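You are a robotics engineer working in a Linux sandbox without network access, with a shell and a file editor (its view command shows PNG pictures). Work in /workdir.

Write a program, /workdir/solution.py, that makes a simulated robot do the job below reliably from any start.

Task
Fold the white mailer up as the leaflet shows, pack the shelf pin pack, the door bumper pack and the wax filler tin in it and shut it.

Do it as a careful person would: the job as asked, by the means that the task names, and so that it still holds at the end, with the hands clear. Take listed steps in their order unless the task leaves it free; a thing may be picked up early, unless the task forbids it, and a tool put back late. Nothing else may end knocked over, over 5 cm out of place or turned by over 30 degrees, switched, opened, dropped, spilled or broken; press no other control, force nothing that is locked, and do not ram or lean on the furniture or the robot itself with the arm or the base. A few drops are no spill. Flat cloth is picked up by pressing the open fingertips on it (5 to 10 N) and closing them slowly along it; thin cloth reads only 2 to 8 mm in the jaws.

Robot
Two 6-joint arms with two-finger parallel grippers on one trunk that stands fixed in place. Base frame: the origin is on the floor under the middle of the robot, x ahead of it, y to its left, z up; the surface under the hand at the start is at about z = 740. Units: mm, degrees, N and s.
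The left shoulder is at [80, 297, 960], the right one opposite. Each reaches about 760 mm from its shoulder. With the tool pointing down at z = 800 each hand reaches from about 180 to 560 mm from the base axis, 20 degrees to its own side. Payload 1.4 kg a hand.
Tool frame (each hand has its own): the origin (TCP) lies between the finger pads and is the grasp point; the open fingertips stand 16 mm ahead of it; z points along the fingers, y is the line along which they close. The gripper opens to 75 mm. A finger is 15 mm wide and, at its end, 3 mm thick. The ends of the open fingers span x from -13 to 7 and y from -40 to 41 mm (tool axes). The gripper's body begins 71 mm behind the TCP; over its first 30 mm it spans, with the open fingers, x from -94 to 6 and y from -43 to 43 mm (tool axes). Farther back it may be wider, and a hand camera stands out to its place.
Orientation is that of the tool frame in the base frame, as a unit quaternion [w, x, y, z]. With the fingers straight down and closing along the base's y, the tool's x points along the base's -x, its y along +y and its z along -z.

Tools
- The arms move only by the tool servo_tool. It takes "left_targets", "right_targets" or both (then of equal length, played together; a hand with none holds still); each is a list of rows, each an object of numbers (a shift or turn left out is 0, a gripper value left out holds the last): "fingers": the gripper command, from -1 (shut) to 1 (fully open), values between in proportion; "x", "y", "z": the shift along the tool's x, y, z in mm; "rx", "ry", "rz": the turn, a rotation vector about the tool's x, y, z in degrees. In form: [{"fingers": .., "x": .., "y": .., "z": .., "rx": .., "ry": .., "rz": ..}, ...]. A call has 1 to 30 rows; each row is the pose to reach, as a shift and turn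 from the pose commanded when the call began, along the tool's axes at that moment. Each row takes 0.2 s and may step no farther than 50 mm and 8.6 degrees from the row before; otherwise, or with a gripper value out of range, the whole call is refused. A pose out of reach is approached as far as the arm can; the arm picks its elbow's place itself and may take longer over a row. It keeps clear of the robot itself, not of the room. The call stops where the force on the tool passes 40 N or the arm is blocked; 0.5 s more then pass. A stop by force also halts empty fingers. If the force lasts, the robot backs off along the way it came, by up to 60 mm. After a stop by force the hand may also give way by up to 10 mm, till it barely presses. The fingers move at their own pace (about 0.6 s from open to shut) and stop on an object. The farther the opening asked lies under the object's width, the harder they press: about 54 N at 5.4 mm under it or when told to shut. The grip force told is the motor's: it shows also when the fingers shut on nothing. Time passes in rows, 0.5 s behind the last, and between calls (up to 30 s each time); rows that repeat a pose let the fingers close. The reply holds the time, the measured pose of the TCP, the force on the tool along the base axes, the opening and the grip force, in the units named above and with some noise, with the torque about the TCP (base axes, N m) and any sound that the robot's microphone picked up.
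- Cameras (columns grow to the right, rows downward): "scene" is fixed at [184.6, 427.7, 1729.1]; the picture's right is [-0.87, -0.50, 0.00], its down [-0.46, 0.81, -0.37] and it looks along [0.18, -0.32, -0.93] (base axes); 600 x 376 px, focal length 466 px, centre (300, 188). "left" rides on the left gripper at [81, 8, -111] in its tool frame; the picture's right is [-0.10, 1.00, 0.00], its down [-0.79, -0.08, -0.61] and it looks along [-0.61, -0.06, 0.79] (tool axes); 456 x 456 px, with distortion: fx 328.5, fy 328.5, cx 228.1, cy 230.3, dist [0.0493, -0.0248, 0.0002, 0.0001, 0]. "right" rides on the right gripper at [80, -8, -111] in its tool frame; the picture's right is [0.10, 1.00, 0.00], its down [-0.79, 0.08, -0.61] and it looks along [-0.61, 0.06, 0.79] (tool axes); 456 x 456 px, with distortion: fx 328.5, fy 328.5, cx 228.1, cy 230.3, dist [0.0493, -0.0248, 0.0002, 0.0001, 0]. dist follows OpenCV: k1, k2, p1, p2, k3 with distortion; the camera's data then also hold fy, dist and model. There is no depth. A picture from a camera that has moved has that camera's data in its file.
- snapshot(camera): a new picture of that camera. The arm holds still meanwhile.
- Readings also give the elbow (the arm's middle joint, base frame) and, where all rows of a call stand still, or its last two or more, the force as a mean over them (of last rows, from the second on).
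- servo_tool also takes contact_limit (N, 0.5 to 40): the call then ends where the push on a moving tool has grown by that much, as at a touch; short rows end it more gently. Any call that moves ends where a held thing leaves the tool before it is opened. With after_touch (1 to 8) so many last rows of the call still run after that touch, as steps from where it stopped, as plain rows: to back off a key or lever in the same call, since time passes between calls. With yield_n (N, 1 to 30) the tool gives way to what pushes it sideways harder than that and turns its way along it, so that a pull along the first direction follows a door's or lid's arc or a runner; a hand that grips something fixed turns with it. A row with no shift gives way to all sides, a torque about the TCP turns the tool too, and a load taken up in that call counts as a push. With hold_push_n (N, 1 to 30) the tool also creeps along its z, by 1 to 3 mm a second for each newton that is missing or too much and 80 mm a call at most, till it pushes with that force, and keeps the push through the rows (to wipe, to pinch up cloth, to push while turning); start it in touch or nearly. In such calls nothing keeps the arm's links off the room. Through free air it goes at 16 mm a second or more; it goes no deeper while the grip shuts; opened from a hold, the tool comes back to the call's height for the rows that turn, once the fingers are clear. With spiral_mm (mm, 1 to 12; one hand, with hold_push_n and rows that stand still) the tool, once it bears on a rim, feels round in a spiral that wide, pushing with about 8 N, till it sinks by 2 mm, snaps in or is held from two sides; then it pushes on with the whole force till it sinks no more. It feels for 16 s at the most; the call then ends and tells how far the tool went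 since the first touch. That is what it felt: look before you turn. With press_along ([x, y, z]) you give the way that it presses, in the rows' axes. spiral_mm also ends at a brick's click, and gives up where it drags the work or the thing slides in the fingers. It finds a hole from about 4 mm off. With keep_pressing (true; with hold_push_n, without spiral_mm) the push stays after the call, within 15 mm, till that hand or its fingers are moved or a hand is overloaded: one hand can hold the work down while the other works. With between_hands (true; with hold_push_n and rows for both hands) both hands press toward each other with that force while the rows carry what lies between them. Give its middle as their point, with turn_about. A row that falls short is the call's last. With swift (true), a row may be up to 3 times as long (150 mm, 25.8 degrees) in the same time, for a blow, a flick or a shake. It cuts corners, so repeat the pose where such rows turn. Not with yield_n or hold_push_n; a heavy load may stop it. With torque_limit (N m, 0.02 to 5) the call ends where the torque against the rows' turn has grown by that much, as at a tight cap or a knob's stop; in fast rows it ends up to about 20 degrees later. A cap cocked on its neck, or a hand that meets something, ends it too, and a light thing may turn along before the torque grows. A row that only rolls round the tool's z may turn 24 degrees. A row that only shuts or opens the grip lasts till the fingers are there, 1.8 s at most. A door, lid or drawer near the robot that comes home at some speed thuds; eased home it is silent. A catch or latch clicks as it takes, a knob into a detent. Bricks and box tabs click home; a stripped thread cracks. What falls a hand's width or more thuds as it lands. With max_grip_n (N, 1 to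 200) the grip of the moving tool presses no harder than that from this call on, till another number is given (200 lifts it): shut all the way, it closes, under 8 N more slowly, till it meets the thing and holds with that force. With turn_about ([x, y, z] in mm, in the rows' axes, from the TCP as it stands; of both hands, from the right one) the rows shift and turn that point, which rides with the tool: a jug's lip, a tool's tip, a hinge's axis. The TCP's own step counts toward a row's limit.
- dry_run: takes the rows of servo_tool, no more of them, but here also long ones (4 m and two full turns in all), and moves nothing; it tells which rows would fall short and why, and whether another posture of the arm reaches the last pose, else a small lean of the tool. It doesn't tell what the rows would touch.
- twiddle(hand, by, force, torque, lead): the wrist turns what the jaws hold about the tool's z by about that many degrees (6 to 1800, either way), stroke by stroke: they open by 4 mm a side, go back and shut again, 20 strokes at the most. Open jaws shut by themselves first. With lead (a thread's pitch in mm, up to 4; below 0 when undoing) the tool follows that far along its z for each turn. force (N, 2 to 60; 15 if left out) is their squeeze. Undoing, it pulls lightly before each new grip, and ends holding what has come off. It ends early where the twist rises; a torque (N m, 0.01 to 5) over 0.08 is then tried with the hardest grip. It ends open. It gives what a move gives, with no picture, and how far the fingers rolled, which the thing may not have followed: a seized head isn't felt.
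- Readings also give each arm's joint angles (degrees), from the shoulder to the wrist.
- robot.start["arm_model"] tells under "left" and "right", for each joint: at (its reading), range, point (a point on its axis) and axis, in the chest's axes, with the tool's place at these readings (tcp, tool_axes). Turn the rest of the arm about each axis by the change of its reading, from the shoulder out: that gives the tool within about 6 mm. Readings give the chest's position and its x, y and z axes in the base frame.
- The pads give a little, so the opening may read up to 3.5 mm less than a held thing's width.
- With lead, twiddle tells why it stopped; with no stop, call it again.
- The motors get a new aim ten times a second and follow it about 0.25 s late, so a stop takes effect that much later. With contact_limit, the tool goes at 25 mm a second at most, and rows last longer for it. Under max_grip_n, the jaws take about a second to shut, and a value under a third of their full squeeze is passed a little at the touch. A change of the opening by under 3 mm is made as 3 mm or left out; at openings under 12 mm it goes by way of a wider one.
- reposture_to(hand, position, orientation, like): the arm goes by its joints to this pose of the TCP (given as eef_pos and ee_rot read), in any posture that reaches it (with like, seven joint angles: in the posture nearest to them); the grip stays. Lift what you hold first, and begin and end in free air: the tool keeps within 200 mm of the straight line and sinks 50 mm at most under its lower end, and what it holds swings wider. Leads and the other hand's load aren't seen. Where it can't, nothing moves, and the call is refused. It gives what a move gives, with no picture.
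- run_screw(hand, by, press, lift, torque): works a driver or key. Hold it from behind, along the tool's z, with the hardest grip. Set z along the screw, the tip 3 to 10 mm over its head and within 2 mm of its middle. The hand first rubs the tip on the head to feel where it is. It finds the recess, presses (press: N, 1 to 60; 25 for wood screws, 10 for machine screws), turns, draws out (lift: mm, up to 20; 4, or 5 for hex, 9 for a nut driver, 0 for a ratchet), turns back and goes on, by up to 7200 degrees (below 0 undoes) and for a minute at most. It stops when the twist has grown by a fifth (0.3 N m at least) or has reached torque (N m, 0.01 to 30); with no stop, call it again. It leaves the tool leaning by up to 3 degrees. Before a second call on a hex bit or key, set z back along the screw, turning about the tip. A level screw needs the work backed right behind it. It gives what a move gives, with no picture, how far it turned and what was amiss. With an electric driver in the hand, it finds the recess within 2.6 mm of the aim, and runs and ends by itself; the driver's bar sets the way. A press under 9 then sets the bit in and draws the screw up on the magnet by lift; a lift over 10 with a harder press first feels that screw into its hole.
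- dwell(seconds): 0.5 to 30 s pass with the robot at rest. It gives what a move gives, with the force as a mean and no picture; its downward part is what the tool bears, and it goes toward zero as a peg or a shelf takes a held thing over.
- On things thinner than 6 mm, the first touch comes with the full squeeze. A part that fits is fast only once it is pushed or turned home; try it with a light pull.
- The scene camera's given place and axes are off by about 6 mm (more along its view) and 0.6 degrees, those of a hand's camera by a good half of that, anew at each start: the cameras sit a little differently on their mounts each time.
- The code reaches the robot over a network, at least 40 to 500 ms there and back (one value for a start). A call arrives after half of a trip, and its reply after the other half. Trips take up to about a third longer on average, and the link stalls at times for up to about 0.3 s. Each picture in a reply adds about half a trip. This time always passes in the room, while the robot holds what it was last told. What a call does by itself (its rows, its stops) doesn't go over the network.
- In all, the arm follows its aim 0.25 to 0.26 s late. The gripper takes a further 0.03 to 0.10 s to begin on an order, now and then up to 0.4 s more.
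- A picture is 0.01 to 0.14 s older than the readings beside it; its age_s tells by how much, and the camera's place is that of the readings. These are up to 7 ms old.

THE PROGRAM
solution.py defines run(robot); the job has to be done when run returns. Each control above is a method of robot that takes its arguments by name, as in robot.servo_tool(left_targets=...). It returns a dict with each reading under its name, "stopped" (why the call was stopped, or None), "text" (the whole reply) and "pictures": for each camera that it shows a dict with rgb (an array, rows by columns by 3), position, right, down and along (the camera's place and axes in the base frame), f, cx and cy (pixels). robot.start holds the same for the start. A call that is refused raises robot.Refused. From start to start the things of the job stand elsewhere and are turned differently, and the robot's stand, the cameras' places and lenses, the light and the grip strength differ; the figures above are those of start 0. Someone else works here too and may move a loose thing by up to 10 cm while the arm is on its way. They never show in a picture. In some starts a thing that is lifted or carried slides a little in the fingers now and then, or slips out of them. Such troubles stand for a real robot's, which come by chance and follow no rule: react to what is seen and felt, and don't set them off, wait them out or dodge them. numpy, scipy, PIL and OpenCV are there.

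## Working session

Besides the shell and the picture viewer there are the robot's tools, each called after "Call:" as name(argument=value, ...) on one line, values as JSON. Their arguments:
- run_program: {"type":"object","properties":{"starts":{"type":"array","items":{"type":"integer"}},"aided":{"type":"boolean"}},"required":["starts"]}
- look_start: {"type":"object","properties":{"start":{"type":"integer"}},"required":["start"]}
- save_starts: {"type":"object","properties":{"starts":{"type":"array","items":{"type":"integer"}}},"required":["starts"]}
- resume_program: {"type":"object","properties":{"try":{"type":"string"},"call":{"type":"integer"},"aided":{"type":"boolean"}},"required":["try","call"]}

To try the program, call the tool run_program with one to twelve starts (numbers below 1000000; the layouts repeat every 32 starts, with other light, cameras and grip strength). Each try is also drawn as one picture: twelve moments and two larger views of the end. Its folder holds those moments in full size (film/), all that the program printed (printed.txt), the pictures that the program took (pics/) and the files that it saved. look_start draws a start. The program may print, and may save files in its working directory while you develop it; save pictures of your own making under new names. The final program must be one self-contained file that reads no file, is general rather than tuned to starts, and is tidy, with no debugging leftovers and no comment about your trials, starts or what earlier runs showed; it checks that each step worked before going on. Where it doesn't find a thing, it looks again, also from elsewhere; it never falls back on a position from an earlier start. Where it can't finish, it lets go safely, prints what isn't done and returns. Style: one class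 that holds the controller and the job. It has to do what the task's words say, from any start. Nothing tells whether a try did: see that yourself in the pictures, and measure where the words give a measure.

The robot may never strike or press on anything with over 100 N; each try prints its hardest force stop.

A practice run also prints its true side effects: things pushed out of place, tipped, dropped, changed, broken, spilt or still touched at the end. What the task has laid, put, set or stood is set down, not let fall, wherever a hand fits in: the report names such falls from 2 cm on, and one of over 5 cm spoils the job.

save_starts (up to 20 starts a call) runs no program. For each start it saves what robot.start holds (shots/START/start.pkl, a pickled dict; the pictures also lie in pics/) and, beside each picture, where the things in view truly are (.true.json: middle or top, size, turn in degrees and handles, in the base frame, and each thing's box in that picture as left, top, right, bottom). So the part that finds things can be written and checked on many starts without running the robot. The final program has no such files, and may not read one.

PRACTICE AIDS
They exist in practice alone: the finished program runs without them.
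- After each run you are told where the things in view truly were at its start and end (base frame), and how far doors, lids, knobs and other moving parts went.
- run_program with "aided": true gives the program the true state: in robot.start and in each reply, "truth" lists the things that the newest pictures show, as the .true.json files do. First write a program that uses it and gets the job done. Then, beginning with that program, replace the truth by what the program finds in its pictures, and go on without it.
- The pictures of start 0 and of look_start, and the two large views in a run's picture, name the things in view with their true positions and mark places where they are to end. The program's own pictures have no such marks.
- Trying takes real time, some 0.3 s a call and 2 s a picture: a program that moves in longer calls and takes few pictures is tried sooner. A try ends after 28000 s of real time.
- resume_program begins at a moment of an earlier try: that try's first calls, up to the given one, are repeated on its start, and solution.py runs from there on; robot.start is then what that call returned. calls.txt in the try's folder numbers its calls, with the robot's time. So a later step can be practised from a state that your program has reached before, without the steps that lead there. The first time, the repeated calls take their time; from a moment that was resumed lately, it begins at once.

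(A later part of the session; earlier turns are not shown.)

```bash
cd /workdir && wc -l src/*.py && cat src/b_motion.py
```

```text
   215 src/a_math.py
   139 src/a_sight.py
   282 src/b_motion.py
   379 src/c_vision.py
   486 src/d_steps.py
    95 src/dev.py
   204 src/e_pack.py
   271 src/f_lid.py
  2071 total
class Job:
    def __init__(self, robot):
        self.robot = robot
        self.reply = robot.start
        self.bracket = {h: inv(self.read(h)) @ self.given(robot.start['pictures'][h]) for h in SIGN}
        self.error = {'scene': np.zeros(6), L: np.zeros(18), R: np.zeros(18)}   # of camera, joints and shoulder
        self.stand = {h: self.footing(h) for h in SIGN}
        self.sent = {h: self.read(h) for h in SIGN}       # the pose that the robot was last told
        self.q = {h: self.joints(h) for h in SIGN}        # the joint angles last aimed at
        self.way = {h: np.zeros(6) for h in SIGN}         # the way that each joint last went
        self.trim = {h: np.zeros(6) for h in SIGN}
        self.force = {h: np.zeros(3) for h in SIGN}       # what each hand is to press with ...
        self.contact = {h: TIP for h in SIGN}             # ... at this point of the tool
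        self.gap = {h: 75.0 for h in SIGN}
        self.told = dict.fromkeys(SIGN)                   # the opening that the robot was last told
        self.heard = ''
        self.bench = (385, 170, -90)                      # where both hands reach the mailer best
        self.box = flat(*self.bench)
        self.angle = dict.fromkeys(PANELS, 0.0)
        self.doubt = {}                                   # how far off the angle of each bent flap may be
        self.things = {}                                  # name: (x, y, yaw) of what is still to be packed
        self.load = None                                  # the thing in the right hand and the pose that took it
        self.near = self.far = self.left = self.right = 0     # how far the table is known to be free

    # ---------------------------------------------------------------- arms

    def read(self, hand):
        w, x, y, z = self.reply[hand + '_ee_rot']
        return pose(Rotation.from_quat([x, y, z, w]).as_matrix(), self.reply[hand + '_eef_pos'])

    def joints(self, hand, read=None):
        """The joint angles behind the play in the gears, for a pose as the motors tell it."""
        q = inverse(hand, self.read(hand) if read is None else read)[0]
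        return q - BACKLASH * np.clip(2 * (inverse(hand, self.sent[hand])[0] - q) / STICTION, -1, 1)

    def footing(self, hand):
        """Where the arm truly stands. Its errors are counted about the tool's home, as they cancel there."""
        told, bent = (forward(hand, HOME + offset)[:3, 3] for offset in (0, self.error[hand][6:12]))
        return shift(*told) @ awry(self.error[hand][12:]) @ ry(-0.65) @ shift(*-bent)

    def limbs(self, hand, q):
        """True frames of the joints and of the tool."""
        return self.stand[hand] @ links(hand, HOME + GEARING * (q - HOME) + self.error[hand][6:12])

    def place(self, hand, q):
        return self.limbs(hand, q)[-1]

    def reach(self, hand, T):
        """Joint angles that truly give a tool pose, and how much room is left to any limit of the arm."""
        q, room = inverse(hand, inv(self.stand[hand]) @ T)
        q = HOME + (q - HOME - self.error[hand][6:12]) / GEARING
        return q, min(room, (q - LIMITS[:, 0]).min(), (LIMITS[:, 1] - q).min())

    def actual(self, hand):
        return self.place(hand, self.joints(hand))

    def aim(self, hand):
        return self.place(hand, self.q[hand])

    def opening(self, hand):
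        return self.reply[hand + '_finger_gap']

    def solve(self, hand, T):
        """Joint angles for a tool pose. At the edge of the reach the tool leans a little about its fingertips."""
        tip = apply(T, TIP)
        pivot = shift(*tip) @ rz(heading(tip[:2] - (60, 300 * SIGN[hand])))
        for lean in sorted(range(-14, 15), key=abs):
            q, room = self.reach(hand, pivot @ ry(lean) @ inv(pivot) @ T)
            if room >= 1:
                return q
        raise Trouble(f'the {hand} hand cannot reach {tip.round()}')

    def choose(self, hand, options, poses, room=6, over=0):
        """The first option whose poses the hand reaches with room to spare and with its body
        that much over the table, else the roomiest."""
        return max(options, key=lambda option: min(
            room, *(min(self.reach(hand, T)[1], headroom(T) - over) for T in poses(*option))))

    def play(self, paths, gaps=None, forces=None, **options):
        """Runs paths of joint angles. The aims lead the soft joints by their friction
        and by what it takes to press with the wanted force."""
        aims, fingers = {}, {}
        for hand, path in paths.items():
            before = self.force[hand]
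            after = np.array((forces or {}).get(hand, before), float)
            aims[hand] = [inverse(hand, self.sent[hand])[0]]
            for i, q in enumerate(path):
                last = self.force[hand]
                self.force[hand] = before + (after - before) * min(1, (i + 1) / np.clip(len(path) - 1, 1, 3))
                self.way[hand] = np.clip(self.way[hand] + (q - self.q[hand]) / 0.2, -1, 1)
                self.q[hand] = q
                J = jacobian(hand, q, self.contact[hand])
                give = np.degrees(np.r_[self.force[hand] @ J[:, :3], min(last, self.force[hand], key=norm) @ J[:, 3:]] / STIFFNESS)
                aim = q + STICTION * self.way[hand] + self.trim[hand] + give
                for _ in range(20 if norm(give) else 0):  # the robot takes no aim in its bench or far from the tool
                    far = norm((forward(hand, aim) - forward(hand, q))[:3, 3]) > 128
                    if not far and clearance({hand: aim}) > 4:
                        break
                    aim -= give / 20 * np.repeat([far, 1], 3)
                aims[hand].append(np.clip(aim, LIMITS[:, 0] + 1, LIMITS[:, 1] - 1))
            wanted = (gaps or {}).get(hand)
            fingers[hand] = np.broadcast_to(self.gap[hand] if wanted is None else wanted, len(path))
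            self.gap[hand] = fingers[hand][-1]
        self.stream([{h: (forward(h, aims[h][i + 1]), fingers[h][i]) for h in paths}
                     for i in range(len(path))], options)

    def stream(self, rows, options):
        """Sends rows of {hand: (pose, opening)} in as many calls as it takes. A stop makes both
        hands forget their aims; after a harmless one they take them up again."""
        idle, repeated = {h: (self.sent[h], self.gap[h]) for h in SIGN if h not in rows[0]}, False
        for _ in range(40):
            fine, before = [], self.sent
            for row in rows:
                steps = [inv(before[h]) @ T for h, (T, _) in row.items()]
                n = int(max(max(norm(D[:3, 3]) / 45, norm(turn_of(D)) / 8.2) for D in steps)) + 1
                fine += [{h: (blend(before[h], T, (i + 1) / n), gap) for h, (T, gap) in row.items()} for i in range(n)]
                before = {h: T for h, (T, _) in row.items()}
            targets = {}
            for row in fine[:30]:
                for hand, (T, gap) in row.items():
                    D = inv(self.sent[hand]) @ T
                    values = dict(zip(('x', 'y', 'z', 'rx', 'ry', 'rz'), map(float, [*D[:3, 3], *turn_of(D)])))
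                    if hand not in idle and (gap != self.told[hand] or 'max_grip_n' in options):
                        values['fingers'], self.told[hand] = float(np.clip(gap / 37.5 - 1, -1, 1)), gap
                    targets.setdefault(hand + '_targets', []).append(values)
            self.reply = self.robot.servo_tool(**targets, **options)
            self.heard += self.reply.get('heard', '')
            stopped = self.reply['stopped']
            short = [key for key in self.reply if 'out of reach' in key]
            done = min(30, len(fine))
            self.sent.update({hand: T for hand, (T, _) in fine[done - 1].items()})
            lost = [hand for hand in SIGN if stopped or any(hand in key for key in short)]
            self.sent.update({hand: self.read(hand) for hand in lost})
            self.told.update(dict.fromkeys(lost))
            if short and not (stopped or repeated) and all(norm((self.actual(h) - self.aim(h))[:3, 3]) < 25 for h in lost):
                rows, repeated = fine[-1:] * 3, True      # the hand has got there, and only its aim is lost
                continue
            if short or (stopped and 'left the tool' not in stopped):
                for hand in lost:
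                    self.q[hand], self.force[hand] = self.joints(hand), np.zeros(3)
                raise Trouble(stopped or f'{short[0]}: {self.reply[short[0]]}')
            rows = fine[done:]
            if stopped:
                found = re.search(r'row (\d+)', stopped)
                rows = [{**idle, **row} for row in fine[min(int(found[1]) if found else done, len(fine) - 1):]]
                options = {key: value for key, value in options.items() if key != 'max_grip_n'}
            if not rows:
                return
        raise Trouble('a move does not come to its end')

    def move_both(self, goals, gaps=None, forces=None, step=30, swing=6, by_joints=False, wait=0, **options):
        """Leads each hand through its list of poses; an opening may be given for each pose."""
        gaps = gaps or {}
        paths, fingers = {h: [] for h in goals}, {h: [] for h in goals}
        at, opening = {h: self.aim(h) for h in goals}, dict(self.gap)
        for k in range(len(next(iter(goals.values())))):
            def between(h, t):
                if by_joints:
                    return self.place(h, (1 - t) * self.reach(h, at[h])[0] + t * self.solve(h, goals[h][k]))
                return blend(at[h], goals[h][k], t)

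            parts = [inv(between(h, i / 4)) @ between(h, (i + 1) / 4) for h in goals for i in range(4)]
            n = int(4 * max(max(norm(D[:3, 3]) / step, norm(turn_of(D)) / swing) for D in parts) - 1e-3) + 1
            for h in goals:
                paths[h] += [self.solve(h, between(h, (i + 1) / n)) for i in range(n)]
                if np.ndim(gaps.get(h)):
                    fingers[h] += list(np.linspace(opening[h], gaps[h][k], n + 1)[1:])
                    opening[h] = gaps[h][k]
                else:
                    fingers[h] += [self.gap[h] if gaps.get(h) is None else gaps[h]] * n
                at[h] = goals[h][k]
        self.play({h: p + p[-1:] * wait for h, p in paths.items()},
                  {h: f + f[-1:] * wait for h, f in fingers.items()}, forces, **options)

    def move(self, hand, poses, gap=None, force=None, **options):
        self.move_both({hand: poses if isinstance(poses, list) else [poses]}, {hand: gap},
                       None if force is None else {hand: force}, **options)

    def press(self, hand, down, rows=4):
        self.play({hand: [self.q[hand]] * rows}, forces={hand: (0, 0, -down)})

    def fingers(self, hand, gap, rows=2, **options):
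        self.play({hand: [self.q[hand]] * rows}, {hand: gap}, **options)

    def dwell(self, seconds):
        """A crease that is held for a while keeps more of its bend."""
        self.reply = self.robot.dwell(seconds=seconds)
        self.heard += self.reply.get('heard', '')

    def grip(self, hand, newtons):
        """Shuts the fingers where they are and tells the opening."""
        self.fingers(hand, 0, rows=4, max_grip_n=newtons)
        return self.opening(hand)

    def settle(self, hand):
        """Works off what is left of the hand's error in free air."""
        for _ in range(2):
            if norm(apply(self.actual(hand), TIP) - apply(self.aim(hand), TIP)) < 1.2:
                return
            error = self.q[hand] - self.joints(hand)
            slack = inverse(hand, self.sent[hand])[0] - self.joints(hand)
            self.way[hand] = np.where(abs(error) > 0.08, np.sign(error), np.clip(slack / STICTION, -1, 1))
            self.trim[hand] += np.where(error * slack > 0, np.clip(slack - STICTION * self.way[hand], -1, 1)
                                        * (abs(slack) > STICTION), 0)
            self.play({hand: [self.q[hand]]})

    def relax(self, hand):
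        """Aims the hand at where it is, so that it no longer strains at what it touches."""
        self.q[hand], self.way[hand], self.trim[hand] = self.joints(hand), np.zeros(6), np.zeros(6)
        self.play({hand: [self.q[hand]] * 2}, forces={hand: (0, 0, 0)})

    def close_in(self, goals, most):
        """Moves the aims on by what the loaded fingertips fall short of their goals."""
        for _ in range(2):
            lag = {h: apply(T, TIP) - apply(self.actual(h), TIP) for h, T in goals.items()}
            self.move_both({h: [shift(*np.clip(lag[h], -np.array(most), most)) @ self.aim(h)] for h in goals}, step=8, wait=1)

    def raised(self, T, height):
        return shift(z=max(0, TABLE + height - apply(T, TIP)[2])) @ T

    def travel(self, goals, gaps=None, height=100, **options):
        """Takes hands up to a height, across and down to their goals; round by their own
        sides where the direct way is too narrow."""
        for hand in goals:
            self.trim[hand], self.contact[hand] = np.zeros(6), TIP
        if any(norm(self.force[h]) or apply(self.aim(h), TIP)[2] < TABLE + height - 5 for h in goals):
            self.move_both({h: [self.raised(self.aim(h), height)] for h in goals}, forces={h: (0, 0, 0) for h in goals})
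        stops = {h: [self.raised(T, height), T] for h, T in goals.items()}
        over = {h: self.solve(h, stops[h][0]) for h in goals}
        room = [clearance({**self.q, **{h: (1 - t) * self.q[h] + t * over[h] for h in goals}}) for t in np.linspace(0, 1, 15)]
        if min(room) < min(room[0], room[-1], 8) - 3 or any(self.parked(h) for h in goals):
            stops = {h: [self.aside(h)] + stops[h] for h in goals}
        self.move_both(stops, gaps, step=42, swing=8, by_joints=True, wait=2, **options)

    def aside(self, hand):
        return shift(270, 400 * SIGN[hand], TABLE + 200) @ tool(180)

    def nook(self, hand):
        """Where a hand waits: swung out so far that the arm hides nothing from the scene camera."""
        shoulder = shift(60, 300 * SIGN[hand])
        return shoulder @ rz({L: 70, R: -30}[hand]) @ inv(shoulder) @ self.aside(hand)

    def parked(self, hand):
        return norm((self.aim(hand) - self.nook(hand))[:3, 3]) < 20

    def park(self, *hands, height=100):
        hands = [hand for hand in hands if not self.parked(hand)]
        if hands:
            self.travel({h: self.aside(h) for h in hands}, height=height)
            self.move_both({h: [self.nook(h)] for h in hands}, step=42, swing=8, by_joints=True)

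    # ---------------------------------------------------------------- the mailer's geometry

    def hinge(self, name, angle=None, box=None):
        """Frame of a panel's crease."""
        parent, frame, _ = PANELS[name]
        if parent is None:
            return (self.box if box is None else box) @ frame
        return self.panel(parent, angle, box) @ frame

    def panel(self, name, angle=None, box=None):
        return self.hinge(name, angle, box) @ ry(-(angle or self.angle)[name])

    def touches(self, hand, postures, margin):
        """Whether an arm comes that near to a raised flap in any of these postures."""
        balls = [spheres(hand, self.limbs(hand, q)) for q in postures]
        middles, radii = np.vstack([p for p, _ in balls]), np.hstack([r + margin for _, r in balls])
        for name, (_, _, outline) in PANELS.items():
            frame = self.panel(name)
            p = apply(inv(frame), middles)
            beyond = np.maximum(0, np.maximum(np.min(outline, 0) - p[:, :2], p[:, :2] - np.max(outline, 0)))
            if frame[2, 2] < 0.99 and (np.hypot(norm(beyond), p[:, 2]) < radii).any():
                return True
        return False

    def across(self, H, x, z, tilt, along=0, lean=0, aside=0):
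        """Tool pose that closes across the crease H. The point `aside` from the middle of the
        fingertips toward the crease's parent lies at (x, z), and `along` farther from the robot
        than the crease's origin. The body tilts over the parent and leans toward the robot."""
        away = np.sign(H[0, 1] - H[1, 1] / 3)
        return H @ shift(x, along * away, z) @ ry(-tilt) @ shift(aside) @ tool(-90 * away, lean, -90 * away)
```

```bash
cd /workdir && cat src/c_vision.py
```

```text
    # ---------------------------------------------------------------- seeing

    def develop(self, camera, picture):
        """Frees a picture of its distortion and marks where the arms hide the view."""
        f, centre = picture['f'], np.array([picture['cx'], picture['cy']])
        lens = np.array([[f, 0, centre[0]], [0, picture.get('fy', f), centre[1]], [0, 0, 1]])
        ideal = np.array([[f, 0, centre[0]], [0, f, centre[1]], [0, 0, 1]])
        size = np.array(picture['rgb'].shape[1::-1])
        maps = cv2.initUndistortRectifyMap(lens, np.array(picture.get('dist', [0] * 5), float), None, ideal, size, cv2.CV_32FC1)
        rgb = cv2.remap(np.asarray(picture['rgb'], np.float32), *maps, cv2.INTER_CUBIC, borderMode=cv2.BORDER_REPLICATE)
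        rgb = np.maximum(cv2.GaussianBlur(rgb, (0, 0), 0.6), 0)
        shot = SimpleNamespace(camera=camera, f=f, centre=centre, size=size, rgb=rgb, given=self.given(picture),
                               light=np.log(rgb[..., 2] * 0.5 + rgb[..., 1] * 0.5 + 15), wobble=np.zeros(6))
        if camera in SIGN:
            shot.q = self.joints(camera, shot.given @ inv(self.bracket[camera]))
        free = np.zeros(rgb.shape[:2], np.uint8)
        free[(maps[0] > 1) & (maps[1] > 1) & (maps[0] < size[0] - 2) & (maps[1] < size[1] - 2)] = 1
        for hand in SIGN:
            parts = arm_parts(self.limbs(hand, shot.q if hand == camera else self.joints(hand)), self.opening(hand))
            for corners in parts[-3:] if hand == camera else parts:
                uv, depth = pixels(shot, self.viewpoint(shot), corners)
                if depth.max() > 40:
                    cv2.fillConvexPoly(free, cv2.convexHull(uv.astype(np.int32)), 0)
        shot.free = cv2.erode(free, np.ones((7, 7)))
        return shot

    @staticmethod
    def given(picture):
        axes = np.c_[picture['right'], picture['down'], picture['along']]
        return pose(Rotation.from_matrix(axes).as_matrix(), picture['position'])

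    def shoot(self, camera):
        return self.develop(camera, self.robot.snapshot(camera=camera)['pictures'][camera])

    def viewpoint(self, shot):
        """The camera's pose for a picture, with all that is known of its errors."""
        name = shot.camera
        T = self.place(name, shot.q) @ self.bracket[name] if name in SIGN else shot.given
        return T @ awry(self.error[name]) @ awry(shot.wobble)

    def frames(self):
        """For each panel, the move from its place in the flat blank to where it is."""
        return np.array([self.panel(name) for name in NAMES]) @ UNFOLD

    def match(self, shots, doubt, reach):
        """Sets the mailer's edges against the pictures. Tells for each point its panel, how it moves
        with each unknown, the steps of brightness near it, and how near the camera is."""
        frames, found = self.frames(), []
        for i, shot in enumerate(shots):
            camera = self.viewpoint(shot)
            owner, place, slope = visible_edges(frames, shot, camera)
            if not len(owner):
                continue
            wrench, blocks = np.c_[slope, np.radians(np.cross(place, slope))], []
            for key, sigma in doubt.items():
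                twists = np.zeros((len(sigma), 6))
                if key in ('box', shot.camera, i) or key in PANELS:
                    for k, change in enumerate(np.eye(len(sigma)) * 1e-3):
                        before = self.panel(key if key in PANELS else 'floor')
                        self.nudge(shots, key, change)
                        D = camera @ inv(self.viewpoint(shot)) @ self.panel(key if key in PANELS else 'floor') @ inv(before)
                        self.nudge(shots, key, -change)
                        twists[k] = np.r_[D[:3, 3], turn_of(D)] * 1e3
                blocks.append(wrench @ twists.T * (CARRIES[key][owner, None] if key in PANELS else 1))
            off, clear, free = steps_near(shot, pixels(shot, camera, place)[0], unit(slope @ camera[:3, :2]), reach)
            found.append([a[free] for a in (owner, np.hstack(blocks), off, clear, norm(place - camera[:3, 3]))])
        if not found:
            raise Trouble('the mailer is out of sight')
        return [np.concatenate(parts) for parts in zip(*found)]

    def nudge(self, shots, key, change):
        if key == 'box':
            self.box = flat(*(unflat(self.box) + change))
        elif key in PANELS:
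            self.angle[key] += change[0]
        elif key in self.error:
            self.error[key] += change
            self.stand.update({key: self.footing(key)} if key in SIGN else {})
        else:
            shots[key].wobble += change

    def fit(self, shots, doubt, search=True):
        """Adjusts the unknowns, each known so far to within its doubt, till the mailer's edges fall on
        those in the pictures. Tells the doubt that is left and the share of edges that were found."""
        doubt = {key: np.atleast_1d(np.array(sigma, float)) for key, sigma in doubt.items()}
        ends = np.cumsum([len(sigma) for sigma in doubt.values()])
        where = {key: slice(end - len(sigma), end) for (key, sigma), end in zip(doubt.items(), ends)}
        sigma = np.hstack(list(doubt.values()))
        moved = np.hstack([shots[key].wobble if isinstance(key, int) else self.error.get(key, 0 * doubt[key]) for key in doubt])
        spread = sigma.copy()
        for key in ['box'] + [name for name in NAMES if doubt.get(name, 0) > 2.5] if search else []:
            part, size = where[key], doubt[key]
            if key == 'box':
                grid, starts, spread[part] = np.array(list(product(np.linspace(-2.6, 2.6, 19), repeat=3))) * size, [0], size / 7
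            else:
                n = int(size[0] * 0.3 + 0.5)
                grid, starts, spread[part] = np.arange(-4, 4.1)[:, None], 8 * np.arange(-n, n + 1), 0.6
            best = (-np.inf, None)
            for start in starts:
                self.nudge(shots, key, start + 0 * size)
                owner, J, off, clear, _ = self.match(shots, doubt, 60 if key == 'box' else 30)
                self.nudge(shots, key, -start + 0 * size)
                use = np.ones(len(J), bool) if key == 'box' else CARRIES[key][owner]
                J, off, clear = J[use], off[use], clear[use]
                width = np.sqrt(1 + J ** 2 @ spread ** 2)[:, None]
                table = (clear[..., None] * np.exp(-0.5 * ((np.arange(-64, 65) - off[..., None]) / width[..., None]) ** 2)).max(1)
                index = np.clip(J[:, part] @ grid.T + 64.5, 0, 128).astype(int)
                score = np.take_along_axis(table / np.sqrt(width), index, 1).sum(0) - 0.5 * (((start + grid) / size) ** 2).sum(1)
                best = max(best, (score.max(), start + grid[score.argmax()]), key=lambda choice: choice[0])
            self.nudge(shots, key, best[1])
            moved[part] += best[1]
        for loose in (1, 0.4, 0.1):
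            owner, J, off, clear, distance = self.match(shots, doubt, 30 if loose == 1 else 12)
            change, rows = np.zeros(len(sigma)), np.arange(len(J))
            width = np.sqrt(J ** 2 @ spread ** 2) * loose * search + 1 + 2 * loose
            for share in (1, 1, 0.8, 0.6, 0.5):
                miss = off - (J @ change)[:, None]
                weights = clear / (1 + (miss / np.maximum(width * share, 1)[:, None]) ** 2) ** 2
                pick = weights.argmax(1)
                weight = weights[rows, pick] / np.maximum(width * share / 2, 1)
                information = J.T @ (J * weight[:, None]) + np.diag(sigma ** -2)
                change = np.linalg.solve(information, J.T @ (weight * off[rows, pick]) - moved / sigma ** 2)
            moved += change
            for key, part in where.items():
                self.nudge(shots, key, change[part])
        left = np.sqrt(np.diag(np.linalg.inv(information)))
        met = ((abs(miss) < 2) & (clear > 0.1)).any(1)
        return SimpleNamespace(left={key: left[part] for key, part in where.items()}, owner=owner, met=met, distance=distance)

    def bent(self, name, angle, doubt=12):
        self.angle[name], self.doubt[name] = angle, doubt

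    def fix(self, name, angle):
        self.angle[name] = angle
        self.doubt.pop(name, None)

    def look(self, *hands, doubt=5):
        """Measures the mailer's place and its flaps' angles with the scene camera and those of some hands."""
        return self.study([self.shoot(camera) for camera in ('scene', *hands)], doubt)

    def study(self, shots, doubt):
        """Fits the mailer to pictures; searches round its last place if it matches poorly there.
        Tells the share of its edges that were found."""
        box, angle, fits = self.box, dict(self.angle), []
        wobbles = {i: WOBBLE if shot.camera in SIGN else WOBBLE * (2, 2, 4, 0.3, 0.3, 0.3) for i, shot in enumerate(shots)}
        for handicap in (0, 0.15):
            if handicap:
                self.scan(shots, unflat(box)[2] + 3 * np.arange(-doubt - 10, doubt + 11), 110 + 3 * doubt)
            found = self.fit(shots, {'box': (doubt, doubt, 0.4 * doubt), **wobbles, **self.doubt})
            fits.append((found.met.sum() / max(70, len(found.met)) - handicap, found, self.box, self.angle))
            self.box, self.angle = box, dict(angle)
            if fits[-1][0] > 0.6:
                break
            for shot in shots:
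                shot.wobble[:] = 0
        share, found, *place = max(fits, key=lambda fit: fit[0])
        if share < 0.35:
            raise Trouble('the mailer is not to be seen')
        self.box, self.angle = place
        for name in self.doubt:
            afar = 0.25 if self.doubt[name] > 4 and 'ear' not in name else 0
            weight = CARRIES[name][found.owner] * np.where(found.distance < 400, 1, afar)
            if weight @ found.met > max(8, 0.65 * weight.sum()) and found.left[name][0] < 1.5:
                self.doubt[name] = 2
            else:
                self.angle[name] = angle[name]
        return share

    def measure(self, hand, *names):
        """Looks till the angles of these flaps are known, also from other places."""
        self.look(hand)
        for name in names:
            for view in ((0, 0), (70, 20, 90), (-70, 20, -90), (0, 35)):
                middle = apply(self.panel(name), (*np.mean(PANELS[name][2], 0), 0))
                if self.doubt[name] > 4 and self.face(hand, middle, 130, *view):
                    self.look(hand)
            if self.doubt[name] > 4:
                raise Trouble(f'the {name} flap is not to be seen')

    def approach(self, hand, goal, gap, height=100, flap=None, doubt=5, **options):
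        """Goes to the pose that `goal` tells and looks from there, above all at one flap; goes again
        if the mailer is found elsewhere."""
        if flap:
            self.doubt[flap] = max(self.doubt[flap], 8) if flap in self.doubt else 1
        for _ in range(3):
            T = goal()
            self.travel({hand: T}, {hand: gap}, height, **options)
            self.look(hand, doubt=doubt)
            if norm(apply(goal(), TIP) - apply(T, TIP)) < 10 and norm(turn_of(inv(T) @ goal())) < 10:
                return
        raise Trouble('the mailer does not stay in its place')

    def scan(self, shots, yaws, span=900):
        """Looks for the mailer's outline within a span of its last place, in pictures laid flat on the table."""
        x, y = np.meshgrid(np.arange(0, 900, 4.0), np.arange(-400, 700, 4.0))
        field, best = np.zeros((2, *x.shape), np.float32), (-np.inf, None)
        for shot in shots:
            uv, depth = pixels(shot, self.viewpoint(shot), np.dstack([x, y, 0 * x + TABLE + 2]))
            uv = uv.astype(np.float32)
            light = cv2.GaussianBlur(cv2.remap(shot.light, uv, None, cv2.INTER_LINEAR), (0, 0), 0.7)
            fall = -np.array(np.gradient(light))[::-1]
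            free = cv2.erode(cv2.remap(shot.free, uv, None, cv2.INTER_NEAREST), np.ones((3, 3))) * (depth > 30)
            field += fall / np.hypot(np.hypot(*fall), 0.06) * free
        field = [cv2.GaussianBlur(part, (0, 0), 1) for part in field]
        camera, place = self.viewpoint(shots[0]), unflat(self.box)[:2]
        whole = SimpleNamespace(f=shots[0].f, centre=np.array([2000, 2000]), size=np.array([4000, 4000]))
        for yaw in yaws:
            self.box = flat(*place, yaw)
            _, points, slope = visible_edges(self.frames(), whole, camera)
            sight = points - camera[:3, 3]
            cells = ((points + sight * ((TABLE + 2 - points[:, 2]) / sight[:, 2])[:, None])[:, :2] - place) / 4 + 90.5
            stencil = np.zeros((181, 181, 2), np.float32)
            np.add.at(stencil, tuple(np.clip(cells, 0, 180).astype(int).T[::-1]), unit(slope[:, :2]))
            score = sum(cv2.filter2D(field[k], -1, stencil[..., k], borderType=cv2.BORDER_CONSTANT) for k in (0, 1))
            score *= np.hypot(x - place[0], y - place[1]) < span
            best = max(best, (score.max(), (x.flat[score.argmax()], y.flat[score.argmax()], yaw)), key=lambda choice: choice[0])
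        self.box = flat(*best[1])

    def face(self, hand, target, distance, roll=0, lean=0, toward=0):
        """Takes a hand to where, that far from a point, its camera has it in free view; tells whether it got there.
        It rolls and leans as told, counted from the way to the shoulder, and leans on as the reach calls for."""
        home = heading(np.array([60, 300 * SIGN[hand]]) - target[:2])
        top = max(apply(self.panel(name), (max(outline)[0], 0, 0))[2] for name, (_, _, outline) in PANELS.items()) - TABLE
        for more in sorted(range(-24, 61, 6), key=abs):
            T = shift(*target) @ rz(home) @ ry(more) @ tool(roll, lean, toward) @ shift(distance * 0.3 - 36, 0, -distance)
            q, room = self.reach(hand, T)
            if (room > 10 and clearance({**self.q, hand: q}) > 20 and headroom(T) > 50 and T[2, 3] > TABLE + 0.6 * distance
                    and T[0, 3] > 190 and not self.touches(hand, np.linspace(self.q[hand], q, 6)[2:], 20)):
                with suppress(Trouble):
                    self.travel({hand: T}, height=min(top + 65, 110))
                    return True
                break
        return False

    def survey(self, hand):
        """Pictures of the flat blank from many postures."""
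        spots = apply(self.box, cuboid((-110, 110), (-62, 62, 140), [3]))
        spots = sorted(spots, key=lambda p: norm(p[:2] - (60, 300 * SIGN[hand])))
        views = ((270, 0), (130, 80), (190, 20, 28, 90), (110, 0, 36), (190, -20, 28, -90), (130, -80), (90, -20),
                 (220, 50), (220, -50), (160, 0, 14, 90), (160, 0, 14, -90))
        shots = (self.shoot(hand) for i, view in enumerate(views) if any(self.face(hand, spots[k], *view) for k in (i % 3, 0)))
        return list(islice(shots, 7))

    def register(self, shot):
        """Shifts a picture's viewpoint till it agrees with the blank; tells whether it shows enough of it."""
        box, camera = self.box, self.viewpoint(shot)
        for start in sorted(product((0, 35, -35), repeat=2), key=norm):
            self.box, shot.wobble = shift(*start) @ box, np.zeros(6)
            with suppress(Trouble):
                self.fit([shot], {'box': (12, 12, 4), 0: (3, 3, 6, 1.5, 1.5, 1.5)})
                found = self.fit([shot], {'box': (3, 3, 1), 0: (6, 6, 9, 3, 3, 3)}, search=False)
                if found.met.sum() > max(40, 0.75 * len(found.met)):
                    D = inv(camera) @ box @ inv(self.box) @ self.viewpoint(shot)
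                    self.box, shot.wobble = box, np.r_[D[:3, 3], turn_of(D)]
                    return True
        self.box = box
        return False

    def adjust(self, shots):
        """Finds the errors of the arms and cameras from pictures of the flat blank, leaving out
        pictures that don't agree with the rest; tells whether enough of them do."""
        shots = [shot for shot in shots if self.register(shot)]
        arm = (2.5, 2.5, 2.5, 0.35, 0.35, 0.35, 0.7, 0.6, 0.6, 2.5, 2, 3, 4, 4, 4, 0.3, 0.3, 0.01)
        while min(sum(shot.camera == hand for shot in shots) for hand in SIGN) >= 4:
            self.fit(shots, {'box': (30, 30, 5), 'scene': (5, 5, 9, 0.5, 0.5, 0.5), L: arm, R: arm,
                             **dict.fromkeys(range(len(shots)), WOBBLE)}, search=False)
            odd = [norm(shot.wobble / WOBBLE) for shot in shots]
            if max(odd) < 6:
                return True
            del shots[np.argmax(odd)]
        return False

    def calibrate(self):
        """Finds the blank and learns from pictures of it how the arms and cameras truly stand; tells the pictures."""
        first = self.develop('scene', self.robot.start['pictures']['scene'])
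        self.park(L, R)
        for _ in range(3):
            shots = [self.shoot('scene')]
            self.scan([first, *shots], range(-180, 180, 4))
            self.study(shots, 5)
            before = self.box
            for hand in SIGN:
                shots += self.survey(hand)
                self.park(hand)
            first = self.shoot('scene')
            self.study([first], 5)
            shots[0].wobble[:] = 0
            if norm(unflat(self.box) - unflat(before)) < 2 and self.adjust(shots):
                return shots
        raise Trouble('the pictures of the blank do not agree')

    def lay_flat(self, shot, x, y, height=0):
        """The logarithms of a picture's colours on a grid over the table, and where nothing hides the view."""
        camera, points = self.viewpoint(shot), np.dstack([x, y, 0 * x + TABLE + height])
        uv, depth = pixels(shot, camera, points)
        free = cv2.remap(shot.free, uv.astype(np.float32), None, cv2.INTER_NEAREST) * (depth > 30)
        free *= pierce(self.frames(), camera[:3, 3], points.reshape(-1, 3)).max(0).reshape(x.shape) < 0
        return np.log(cv2.remap(shot.rgb, uv.astype(np.float32), None, cv2.INTER_LINEAR) + 8), free

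    def table_edge(self, shots):
        """How far ahead the table begins: the farthest long edge that runs across before the robot."""
        x, y = np.meshgrid(np.arange(150, 410, 2.0), np.arange(-560, 500, 4.0))
        steps, seen = 0, 30
        for level, free in (self.lay_flat(shot, x, y) for shot in shots):
            free = cv2.erode(free, np.ones((3, 9)))[:, 3:-3]
            steps += (np.clip(norm(level[:, 6:] - level[:, :-6]) / 0.2 - 0.4, 0, 1) * free).sum(0)
            seen += free.sum(0)
        share = steps / seen
        return x[0, 3:-3][share >= min(0.68, share.max())].max() - 4

    def table_side(self, shots):
        """How far to the right the table is seen to be free of the dark strips that lie there."""
        x, y = np.meshgrid(self.near + np.arange(100, 300, 4.0), np.arange(-90, -240, -3.0))
        dark, seen = 0, 0
        for level, free in (self.lay_flat(shot, x, y) for shot in shots):
            if free.sum() > 300:
                dark += ((level.max(2) < np.percentile(level.max(2)[free > 0], 70) - 0.4) * free).sum(1)
                seen += free.sum(1)
        return y[np.logical_or(dark > 0.45 * seen, seen < 20)].max(initial=y.min())

    def tint(self, name, shot, middle, cells, size):
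        """The picture laid flat at the height of a thing's top: its hues, how much of that thing's colour
        they hold, and where nothing hides the view."""
        steps = (np.arange(2 * cells + 1) - cells) * size
        level, free = self.lay_flat(shot, *np.meshgrid(middle[0] + steps, middle[1] + steps), SIZES[name][2])
        hue = level[..., ::2] - level[..., 1:2]
        hue = (hue - (np.median(hue[free > 0], 0) if free.any() else 0)) @ rz(HUES[name][0])[:2, :2]
        return hue, (np.maximum(hue[..., 0] - 1.5 * abs(hue[..., 1]), 0) * free).astype(np.float32), free.astype(np.float32)

    def spot(self, name, shot, middle, span):
        """Looks for a thing within a span of a place. Tells how well the best find matches, and its (x, y, yaw)."""
        height = SIZES[name][2]
        eye, best = self.viewpoint(shot)[:3, 3], (0, None)
        blobs = cv2.GaussianBlur(np.minimum(self.tint(name, shot, middle, span // 4, 4.0)[1], 0.45), (0, 0), 3.5)
        blobs[:, middle[0] + 4 * (np.arange(len(blobs)) - span // 4) < self.near + 10] = 0
        peaks = np.argwhere((blobs == cv2.dilate(blobs, np.ones((11, 11)))) & (blobs > 0.06))
        for peak in sorted(peaks, key=lambda peak: -blobs[tuple(peak)])[:6]:
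            near = middle + (peak[::-1] - span // 4) * 4.0
            hue, tint, free = self.tint(name, shot, near, 75, 1.0)
            core = np.s_[55:96, 55:96]
            strength, (_, leeway, least) = np.percentile(tint[core], 88), HUES[name]
            likeness = np.clip((leeway - abs(heading((hue * tint[..., None] ** 2)[core].sum((0, 1))))) / 5, 0, strength > least)
            patches = cv2.findContours(np.uint8(tint > least / 2), cv2.RETR_EXTERNAL, cv2.CHAIN_APPROX_SIMPLE)[0]
            tint, filled = np.minimum(tint / max(least, 0.7 * strength), 1), np.zeros_like(tint)
            for patch in patches:                       # print and glare belong to the thing
                cv2.fillConvexPoly(filled, cv2.convexHull(patch), 1)
            tint = np.maximum(tint, cv2.erode(filled, np.ones((5, 5))))
            foot = (eye[:2] - near) * height / (eye[2] - TABLE)
            for yaw in ([0] if name == TIN else range(0, 180, 2)) if likeness else []:
                top = outline_of(name, yaw)
                outline = 0.875 * top if name == TIN else np.r_[top, top * (1 - height / (eye[2] - TABLE)) + foot]
                inside = np.zeros((131, 131), np.float32)
                cv2.fillConvexPoly(inside, cv2.convexHull(((outline + 65) * 16).astype(np.int32)), 1, shift=4)
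                stencil = (3 * inside - 2 * cv2.dilate(inside, np.ones((7, 7)))) / inside.sum()
                score = cv2.filter2D((tint - 0.25) * free, -1, stencil, borderType=cv2.BORDER_CONSTANT)[50:101, 50:101]
                row, column = np.unravel_index(score.argmax(), score.shape)
                best = max(best, (score.max() * likeness, (near[0] + column - 25, near[1] + row - 25, yaw)),
                           key=lambda choice: choice[0])
        return best

    def sight(self, name, shots, middle=(480, -40), span=360):
        """Notes the place of a thing if the pictures show it; tells whether they do."""
        score, place = max((self.spot(name, shot, np.array(middle), span) for shot in shots), key=lambda find: find[0])
        seen = score > (0.38 if span > 100 else 0.25)
        if seen:
            self.things[name] = place
        return seen

    def find(self, *names):
        """Looks all over the table for things, also from other places."""
        known = [self.things[name][:2] for name in names if name in self.things]
        for target in (None, *known, (400, -130), (600, -130), (450, -250), (300, -80), (450, 50), (680, -40)):
            if target is None or self.face(R, np.array([*target, TABLE]), 220):
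                shots = [self.shoot('scene'), self.shoot(R)]
                names = [name for name in names if not self.sight(name, shots)]
                if not names:
                    return
        raise Trouble(f'the {names[0]} is not to be seen')
```

```bash
cd /workdir && cat ex/peek2.py; echo ------; cat ex/lidz.py; echo ------; cat mk.py; echo -----; cat src/dev.py; ls runs | tail -8
```

```text
import numpy as np
def run(robot):
    out=open('log.txt','w')
    def say(r): out.write(f"{r['time_s']:.1f} {np.round(r['left_eef_pos'])} F{np.round(r['left_force'])} "+' '.join(f"{t['name'][13:18]}={t['now']:.1f}" for t in r.get('truth',[]) if 'now' in t and t['name'][13:] in('lid','tuck flap','front wall','back wall'))+'\n')
    for cam in ('left','scene'): robot.snapshot(camera=cam)
    for k in range(9):
        r=robot.servo_tool(left_targets=[{'z':-4},{'z':-8}]); say(r)
    for k in range(3): say(robot.dwell(seconds=5))
    robot.snapshot(camera='left')
------

OFF=(0,9,-3)
_l=Job.lower_lid
def _low(s):
    if getattr(Job,'hit',0): return _l(s)
    Job.hit=1
    def jaws(lid,bend,depth,slack=0.0):
        near, far = apply(ry(-bend), (34, 0, -1.5))[::2], np.array([-depth, -1.5 - slack])
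        H = s.hinge('tuck', {**s.angle, 'lid': lid})
        return shift(*(s.box[:3,:3]@OFF))@s.across(H, *near, heading(far - near), 0, 32, norm(far - near) / 2), norm(far - near)
    def follow(down,*stages):
        poses, gaps = zip(*(jaws(*st) for st in stages))
        s.bent('lid', max(lid, 0.6 * stages[-1][0] - 8)); s.bent('tuck', max(bend, 0.6 * stages[-1][1] - 16))
        s.move(L, list(poses), gap=list(gaps), force=(0, 0, -down), step=5, swing=3, wait=1); s.note(f'{stages[-1]}', L)
    s.pin(R)
    lid, bend = s.angle['lid'], s.angle['tuck']
    first = (bend, -34 * cos(bend), 14)
    T, gap = jaws(lid, *first)
    s.travel({L: shift(-50, 0, 48) @ T}, {L: gap}, 215, max_grip_n=40); s.settle(L)
    s.move(L, [shift(-16, 0, 43) @ T, shift(z=14) @ T], step=14); s.settle(L)
    follow(0, (2, *first), (10, bend + 8, -34 * cos(bend + 8), 14))
    follow(2, (12, 72, -10, 15), (12, 90, 0, 15), (13, 105, 11, 12), (15, 120, 23, 6), (18, 135, 35), (18, 140, 36))
    follow(2, (26, 136, 36), (36, 132, 36))
    raise Trouble('injected')
Job.lower_lid=_low
_c=Proxy.eat
def _eat(s,r):
    _c(s,r)
    if s.truth.get('lid',0)>78 and 'time_s' in r: print(f"   t={r['time_s']:.1f}",*[f"{short(k)}={s.truth.get(k)}" for k in ('lid','tuck','left wing','right wing','front','back')],np.round(r['left_eef_pos']))
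Proxy.eat=_eat
------
# mk.py [first [until [try [statename]]]] [-v]: build dev solution.py ; -v = no fixing by truth
import sys,glob,pickle,os
a=[x for x in sys.argv[1:] if x[:1]!='-']+['']*4
src=''.join(open(f).read() for f in sorted(glob.glob('src/[a-f]_*.py')))
if '-f' in sys.argv:
    import re
    src=re.sub(r'^ *self\.(note\(|report\(|troubled\().*\n','',src,flags=re.M).replace('''Refused) as trouble:
                if tries''','''Refused):
                if tries''')
    open('solution.py','w').write(src); sys.exit()
st=None
if a[2]:
    d=glob.glob(f'runs/{a[2]}*')[0]; st=pickle.load(open(d+'/states.pkl','rb'))[a[3] or a[0]]; print('resume',os.path.basename(d),'call',pickle.loads(st)['n'])
open('solution.py','w').write(src+f'\nSTATE={st!r}\nFIRST={a[0]!r}\nUNTIL={a[1]!r}\nFIX=False\n'+open('src/dev.py').read()+''.join(open(f'ex/{x[2:]}.py').read() for x in sys.argv if x[:2]=='-x'))
-----

Job.STEPS=['calibrate','clear','turn','front','carry','front_ears','crease_sides','back_ears','left_side','right_side','pack','wings','tuck','lid']
FIRST=FIRST or 'calibrate'
import sys, pickle, traceback, builtins, time
np.set_printoptions(precision=1,suppress=True,linewidth=200)
LOG=open('log.txt','w')
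def print(*a): LOG.write(' '.join(map(str,a))+'\n'); LOG.flush()
REC=open('rec.pkl','wb')
def tname(n):
    n=n[13:].replace(' wall top',' top').replace(' wall','').replace('lid wing','wing').replace(' flap','')
    return n
def short(n): return ''.join(w[0] for w in n.split()) if ' ' in n else n
class Proxy:
    def __init__(s,r,n): s.r=r; s.n=n; s.start=r.start; s.Refused=r.Refused; s.truth={}; s.age={}; s.B=None; s.eat(r.start)
    def eat(s,r):
        for t in r.get('truth',[]):
            if 'now' in t and t['name'].startswith('white mailer '): s.truth[tname(t['name'])]=t['now']; s.age[tname(t['name'])]=s.n
            if t['name']=='white mailer': s.B=(*t['centre'][:2],t['yaw'],t['tilt'])
            if not t['name'].startswith('white'): s.truth[t['name']]=t
    def __getattr__(s,name):
        def call(**k):
            r=getattr(s.r,name)(**k); s.n+=1; s.eat(r)
            if r.get('stopped') or r.get('heard'): print(f'  [{s.n}] !!',(r.get('stopped') or '')[:70],r.get('heard',''))
            return r
        return call
class Dev(Job):
    seen={}; bias=None
    def note(s,tag,hand=None):
        p=s.robot; ch={k:v for k,v in p.truth.items() if k in PANELS and abs(v-s.seen.get(k,0))>(0.5 if k in('back','front') else 1.4)}; s.seen.update(ch); o=''
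        if p.B and norm(np.subtract(p.B,s.seen.get('B',0)))>1.9: s.seen['B']=p.B; o=f' B{tuple(round(v) for v in p.B)}'.replace(', ',',')
        if hand:
            Bi=inv(s.box); t=apply(Bi@s.actual(hand),TIP); e=t-apply(Bi@s.aim(hand),TIP); I=lambda v:'['+' '.join(map(str,v.round().astype(int)))+']'
            o=f'{hand[0]} {I(t)} e{I(e)} F{I(Bi[:3,:3]@s.reply[hand+"_force"])} g{s.opening(hand)}/{s.reply[hand+"_grip_force"]:.0f}'+o
        print(f'[{p.n}] {tag}',o,*[f'{short(k)}:{v:.0f}' for k,v in ch.items()])
    def report(s):
        if s.robot.B: print('   items',*[f"{k[:4]} {apply(inv(flat(*s.robot.B[:3])),t['centre']).round()} {wrap(t['yaw']-s.robot.B[2]):.0f} t{t['tilt']}" for k,t in s.robot.truth.items() if k in SIZES])
    def troubled(s,t):
        print(f'  [{s.robot.n}] TROUBLE',str(t)[:110],'@',' '.join(f'{f.name}:{f.lineno}' for f in traceback.extract_tb(t.__traceback__)[::-1] if f.name not in('stream','play','move','move_both','attempt','<listcomp>')))
        for c in ('scene',L,R): s.shoot(c)
        s.note('then',L); s.note('then',R)
    def keepit(s,**k): pickle.dump(k,REC); REC.flush()
    def develop(s,cam,p):
        shot=Job.develop(s,cam,p); r=s.robot; shot.id=(r.n,cam)
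        s.keepit(kind='shot',id=shot.id,cam=cam,p={**p,'rgb':cv2.imencode('.jpg',np.asarray(p['rgb']),[1,97,0x7,0x111111])[1]},reply={k:v for k,v in s.reply.items() if k not in('pictures','truth','text')},
            sent=dict(s.sent),truth=dict(r.truth),B=r.B,box=s.box,angle=dict(s.angle),bracket=s.bracket,error=s.error)
        return shot
    def study(s,shots,doubt):
        p=s.robot; before=dict(s.doubt); fresh={k:v for k,v in p.truth.items() if k in PANELS and p.age.get(k,-9)>=p.n-len(shots)}; box0=s.box
        who=[f.name for f in traceback.extract_stack()[::-1] if f.name not in('study','look','measure','approach')][0]
        s.keepit(kind='study',ids=[x.id for x in shots],box=s.box,angle=dict(s.angle),doubt=before,arg=doubt,truth=fresh,B=p.B,error=s.error,bias=s.bias,who=who)
        t0=time.process_time(); o=''
        try: share=Job.study(s,shots,doubt); o+=f'{share:.2f}'
        except Trouble:
            if not (FIX and p.B): raise
            o+='LOST'
        if p.B:
            e=unflat(s.box)-p.B[:3]-(0 if s.bias is None else s.bias); e[2]=wrap(e[2]); o+=f' e{e}' if abs(e).max()>2 else ''
            if FIX and s.bias is not None and (abs(e)>(6,6,2.5)).any(): s.box=flat(*(p.B[:3]+s.bias)); o+=' FIXBOX'
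        for k in PANELS:
            d=s.angle[k]-fresh.get(k,s.angle[k])
            if before.get(k,0)>4 or abs(d)>3: o+=f' {short(k)}={s.angle[k]:.0f}({d:+.0f}~{s.doubt.get(k,0):.0f})'+'?'*(k not in fresh)
            if FIX and k in before and abs(d)>5 and not (s.doubt[k]>4 and who in('pinch_up','stand_up','twist_in','raise_back')): s.angle[k]=fresh[k]; o+='FIX'
        s.note(f'look {who} {o}'+(f' {time.process_time()-t0:.0f}s' if time.process_time()-t0>3 else ''))
        return share
    def sight(s,name,shots,middle=(480,-40),span=360):
        p=s.robot; s.keepit(kind='sight',name=name,ids=[x.id for x in shots],middle=middle,span=span,box=s.box,angle=dict(s.angle),truth=p.truth.get(name),error=s.error,bias=s.bias)
        ok=Job.sight(s,name,shots,middle,span); t=p.truth.get(name); o=''
        if ok and t:
            b=np.zeros(3) if s.bias is None else s.bias; tr=np.array([*t['centre'][:2],t.get('yaw',0)])+b; e=s.things[name]-tr; e[2]=wrap(2*e[2])/2*(name!=TIN); o=f'e{e.round()}'
            if FIX and abs(e).max()>20: s.things[name]=tuple(tr); o+=' FIX'
        print(f'[{p.n}] sight {name[:4]}',np.round(s.things[name]) if ok else 'NONE',o); return ok
    def calibrate(s):
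        shots=Job.calibrate(s)
        if s.robot.B: s.bias=unflat(s.box)-s.robot.B[:3]; s.bias[2]=0
        print('  bias',s.bias,'L',s.error[L][6:12],'R',s.error[R][6:12],'edge',s.table_edge(shots)); return shots
    def table_side(s,shots):
        y=Job.table_side(s,shots); print('  side',y); return y
def run(robot):
    st=pickle.loads(STATE) if STATE else None
    p=Proxy(robot,st['n'] if st else 0)
    if st: p.start={**robot.start,'pictures':{h:robot.snapshot(camera=h)['pictures'][h] for h in SIGN}}; p.n+=2
    j=Dev(p); states={}
    if st: j.__dict__.update(st['job']); p.truth={**st['truth'],**p.truth}; p.B=p.B or st['B']; Dev.seen=dict(st['truth'])
    def keep(name):
        states[name]=pickle.dumps(dict(n=p.n,job={k:v for k,v in j.__dict__.items() if k not in('robot','reply','found')},truth=p.truth,B=p.B)); pickle.dump(states,open('states.pkl','wb'))
    steps=Job.STEPS[Job.STEPS.index(FIRST):]
    try:
        for name in steps:
            keep(name); print(f'== {name} [{p.n}] t={j.reply["time_s"]:.0f}')
            if name==UNTIL: break
            j.attempt(getattr(j,'step_'+name),j.recover)
        else: keep('end'); print(f'== end [{p.n}] t={j.reply["time_s"]:.0f}')
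    except Exception:
        print('  File '+' < '.join(f'{f.name}:{f.lineno}' for f in traceback.extract_tb(sys.exc_info()[2])[::-1])+'\n'+repr(sys.exc_info()[1]))
    return j
078_start1014
079_start1014
080_start1014
081_start1014
082_start1014
083_start1014
084_start1014
085_start1014
```

```bash
cd /workdir && tail -50 runs/081_start1014/log.txt | cut -c1-170; tail -12 runs/081_start1014/calls.txt | cut -c1-200; cat runs/085_start1014/log.txt
```

```text
== lid [639] t=1256
[646] (10, np.float64(49.60726692664858), np.float64(-22.032792491679206), 14) l [4 44 207] e[4 3 5] F[1 3 1] g40.2/0 B(379,34,-93,0) lid:6 tuck:46
[647] (18, 140, 36) l [5 1 158] e[5 -31 13] F[-1 -8 8] g27.0/4 back:90 lid:32 tuck:103
[648] (36, 132, 36) l [6 -21 138] e[6 -28 9] F[-1 -2 8] g30.2/2 lid:47 tuck:99
  [648] TROUBLE injected @ _low:2100 step_lid:1859
[651] then l [6 -21 138] e[6 -28 9] F[-1 -2 8] g30.2/2
[651] then r [79 -35 67] e[-1 1 -2] F[0 -2 9] g0.0/6
[668] look recover 0.66 e[ 0.6  2.8 -0.2] lid=25(+0~2)? tuck=63(+0~20)? rw=90(+0~20)? lw=89(+0~20)?  B(374,25,-93,0) lid:23 tuck:56
[668] look recover 0.66 e[ 0.7  2.8 -0.2] lid=25(+0~2)? tuck=63(+0~20)? rw=90(+0~20)? lw=89(+0~20)? 
[668] look recover 0.70 e[0.4 2.8 0.1] lid=25(+0~2)? tuck=63(+0~20)? rw=90(+0~20)? lw=89(+0~20)? 
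[668] look recover 0.72 e[ 0.3  2.8 -0.3] lid=25(+0~2)? tuck=63(+0~20)? rw=90(+0~20)? lw=89(+0~20)? 
[671] look recover 0.78 e[-0.6  2.4 -0.1] lid=25(+1~2) tuck=56(+0~2) rw=92(+2~2) lw=89(-0~20) 
[673] look recover 0.77 e[-0.7  2.5 -0.2] lw=89(-0~20) 
[676] look recover 0.72 e[-0.1  2.6  0.1] lw=89(-0~20) 
[679] look recover 0.73 lw=89(-0~20) 
[682] look recover 0.71 e[-0.3  2.9 -0.1] lw=94(+4~2) 
[692] look pin 0.55 e[ 0.3  2.7 -0.3] lw=94(+4~2) 
[697] pinned r [81 -34 67] e[1 0 -2] F[-1 -1 9] g0.0/30
[705] (10, np.float64(62.258258577129936), np.float64(-19.0849651113299), 14) l [4 -19 187] e[4 2 7] F[1 1 0] g50.6/0 lid:30
[706] (12, 72, -12, 15) l [3 -25 174] e[3 -3 3] F[0 0 2] g56.3/0 lid:35 tuck:66
[707] (12, 90, 0, 15) l [2 -22 155] e[2 -6 -5] F[1 -1 3] g56.5/0 lid:37 tuck:85
[708] (13, 105, 11, 12) l [2 -20 143] e[2 -9 -6] F[2 -2 3] g53.4/0 lid:39 tuck:98
[709] (15, 120, 23, 6) l [2 -18 134] e[2 -9 -4] F[0 -3 3] g40.6/0 tuck:109
  [710] !! stopped in row 6 (left hand): the held thing left the tool; the comman 
[711] (18, 135, 35) l [2 -8 134] e[2 -4 3] F[-2 -5 4] g28.6/3 tuck:126
  [712] !! stopped in row 2 (left hand): the held thing left the tool; the comman 
[713] (18, 140, 36) l [3 -2 134] e[3 0 4] F[0 -2 5] g25.4/2 lid:38 tuck:138
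[714] (36, 132, 36) l [2 0 133] e[2 4 2] F[0 -4 2] g29.1/2 tuck:135
[717] (62, 128, 36) l [1 -22 103] e[1 4 5] F[1 1 2] g31.8/3 back:91 lid:57 tuck:133
[718] (74, 112, 36) l [0 -32 78] e[0 3 0] F[0 2 2] g39.8/3 lid:73 tuck:117
[720] closed in l [-1 -37 74] e[-2 0 -4] F[-1 -1 3] g40.5/2 B(375,27,-93,0) lid:76 tuck:109
[721] released l [-5 -38 81] e[-6 12 -1] F[0 -2 2] g58.1/0 lid:75 tuck:101
[722] down l [-5 -42 65] e[-5 12 -2] F[-1 -2 6] g57.9/0 front:89 lid:91 tuck:89
[724] pressed l [-7 -40 64] e[-8 13 -3] F[-3 -4 17] g57.8/0
[729] look step_lid 0.77 lid=91(+9~0) tuck=88(-8~0) lw=94(+4~2)  lid:82 tuck:96
== end [731] t=1422
720 1397.8 s servo_tool
721 1400.9 s servo_tool
722 1403.2 s servo_tool
723 1405.1 s servo_tool
724 1407.0 s servo_tool
725 1409.6 s servo_tool
726 1413.2 s servo_tool
727 1414.8 s servo_tool
728 1415.0 s snapshot
729 1415.4 s snapshot
730 1419.9 s servo_tool
731 1422.4 s servo_tool
1409.0 [334.  50. 815.] F[-2.  1. 14.] lid=91.5 tuck =88.1 front=89.3 back =90.7
1410.2 [335.  51. 814.] F[-1. -3.  9.] lid=91.5 tuck =88.1 front=89.3 back =90.7
1411.4 [333.  56. 816.] F[ 1. -3.  4.] lid=91.4 tuck =88.1 front=89.3 back =90.8
1412.5 [328.  66. 817.] F[ 0. -2.  3.] lid=91.3 tuck =88.3 front=89.3 back =90.9
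1413.7 [322.  76. 820.] F[ 2. -2.  2.] lid=91.3 tuck =88.3 front=89.4 back =90.9
1414.8 [315.  86. 822.] F[ 1. -2.  0.] lid=91.2 front=89.4 tuck =88.4 back =91.0
1416.0 [308.  96. 824.] F[ 1. -1. -1.] tuck =88.7 front=89.4 lid=90.9 back =91.0
1417.1 [304. 102. 830.] F[ 0. -1. -1.] front=89.4 tuck =88.7 lid=90.9 back =91.0
1418.3 [306. 105. 837.] F[-0. -0. -2.] front=89.4 tuck =88.7 lid=90.9 back =91.0
1424.0 [307. 105. 837.] F[-0. -1. -0.] front=89.4 tuck =88.7 lid=90.9 back =91.0
1429.9 [307. 105. 838.] F[ 0.  0. -1.] front=89.4 tuck =88.7 lid=90.9 back =91.0
1435.7 [308. 105. 838.] F[-0.  1. -1.] lid=90.9 front=89.4 tuck =88.7 back =91.0
```

```bash
cd /workdir && ls runs/085_start1014/pics | tail -8; ls runs/084_start1014/pics | tail -5; cat pk.py; python3 pk.py 085
```

```text
788_left.json
788_left.png
789_scene.json
789_scene.png
802_left.json
802_left.png
787_left.json
787_left.png
from PIL import Image
import glob,sys
fs=sorted(glob.glob(f'runs/{sys.argv[1]}*/pics/*.png'))[-3:]
im=Image.new('RGB',(1520,460))
x=0
for f in fs:
    a=Image.open(f); im.paste(a,(x,0)); x+=a.width
im.save('v/a.png')
```

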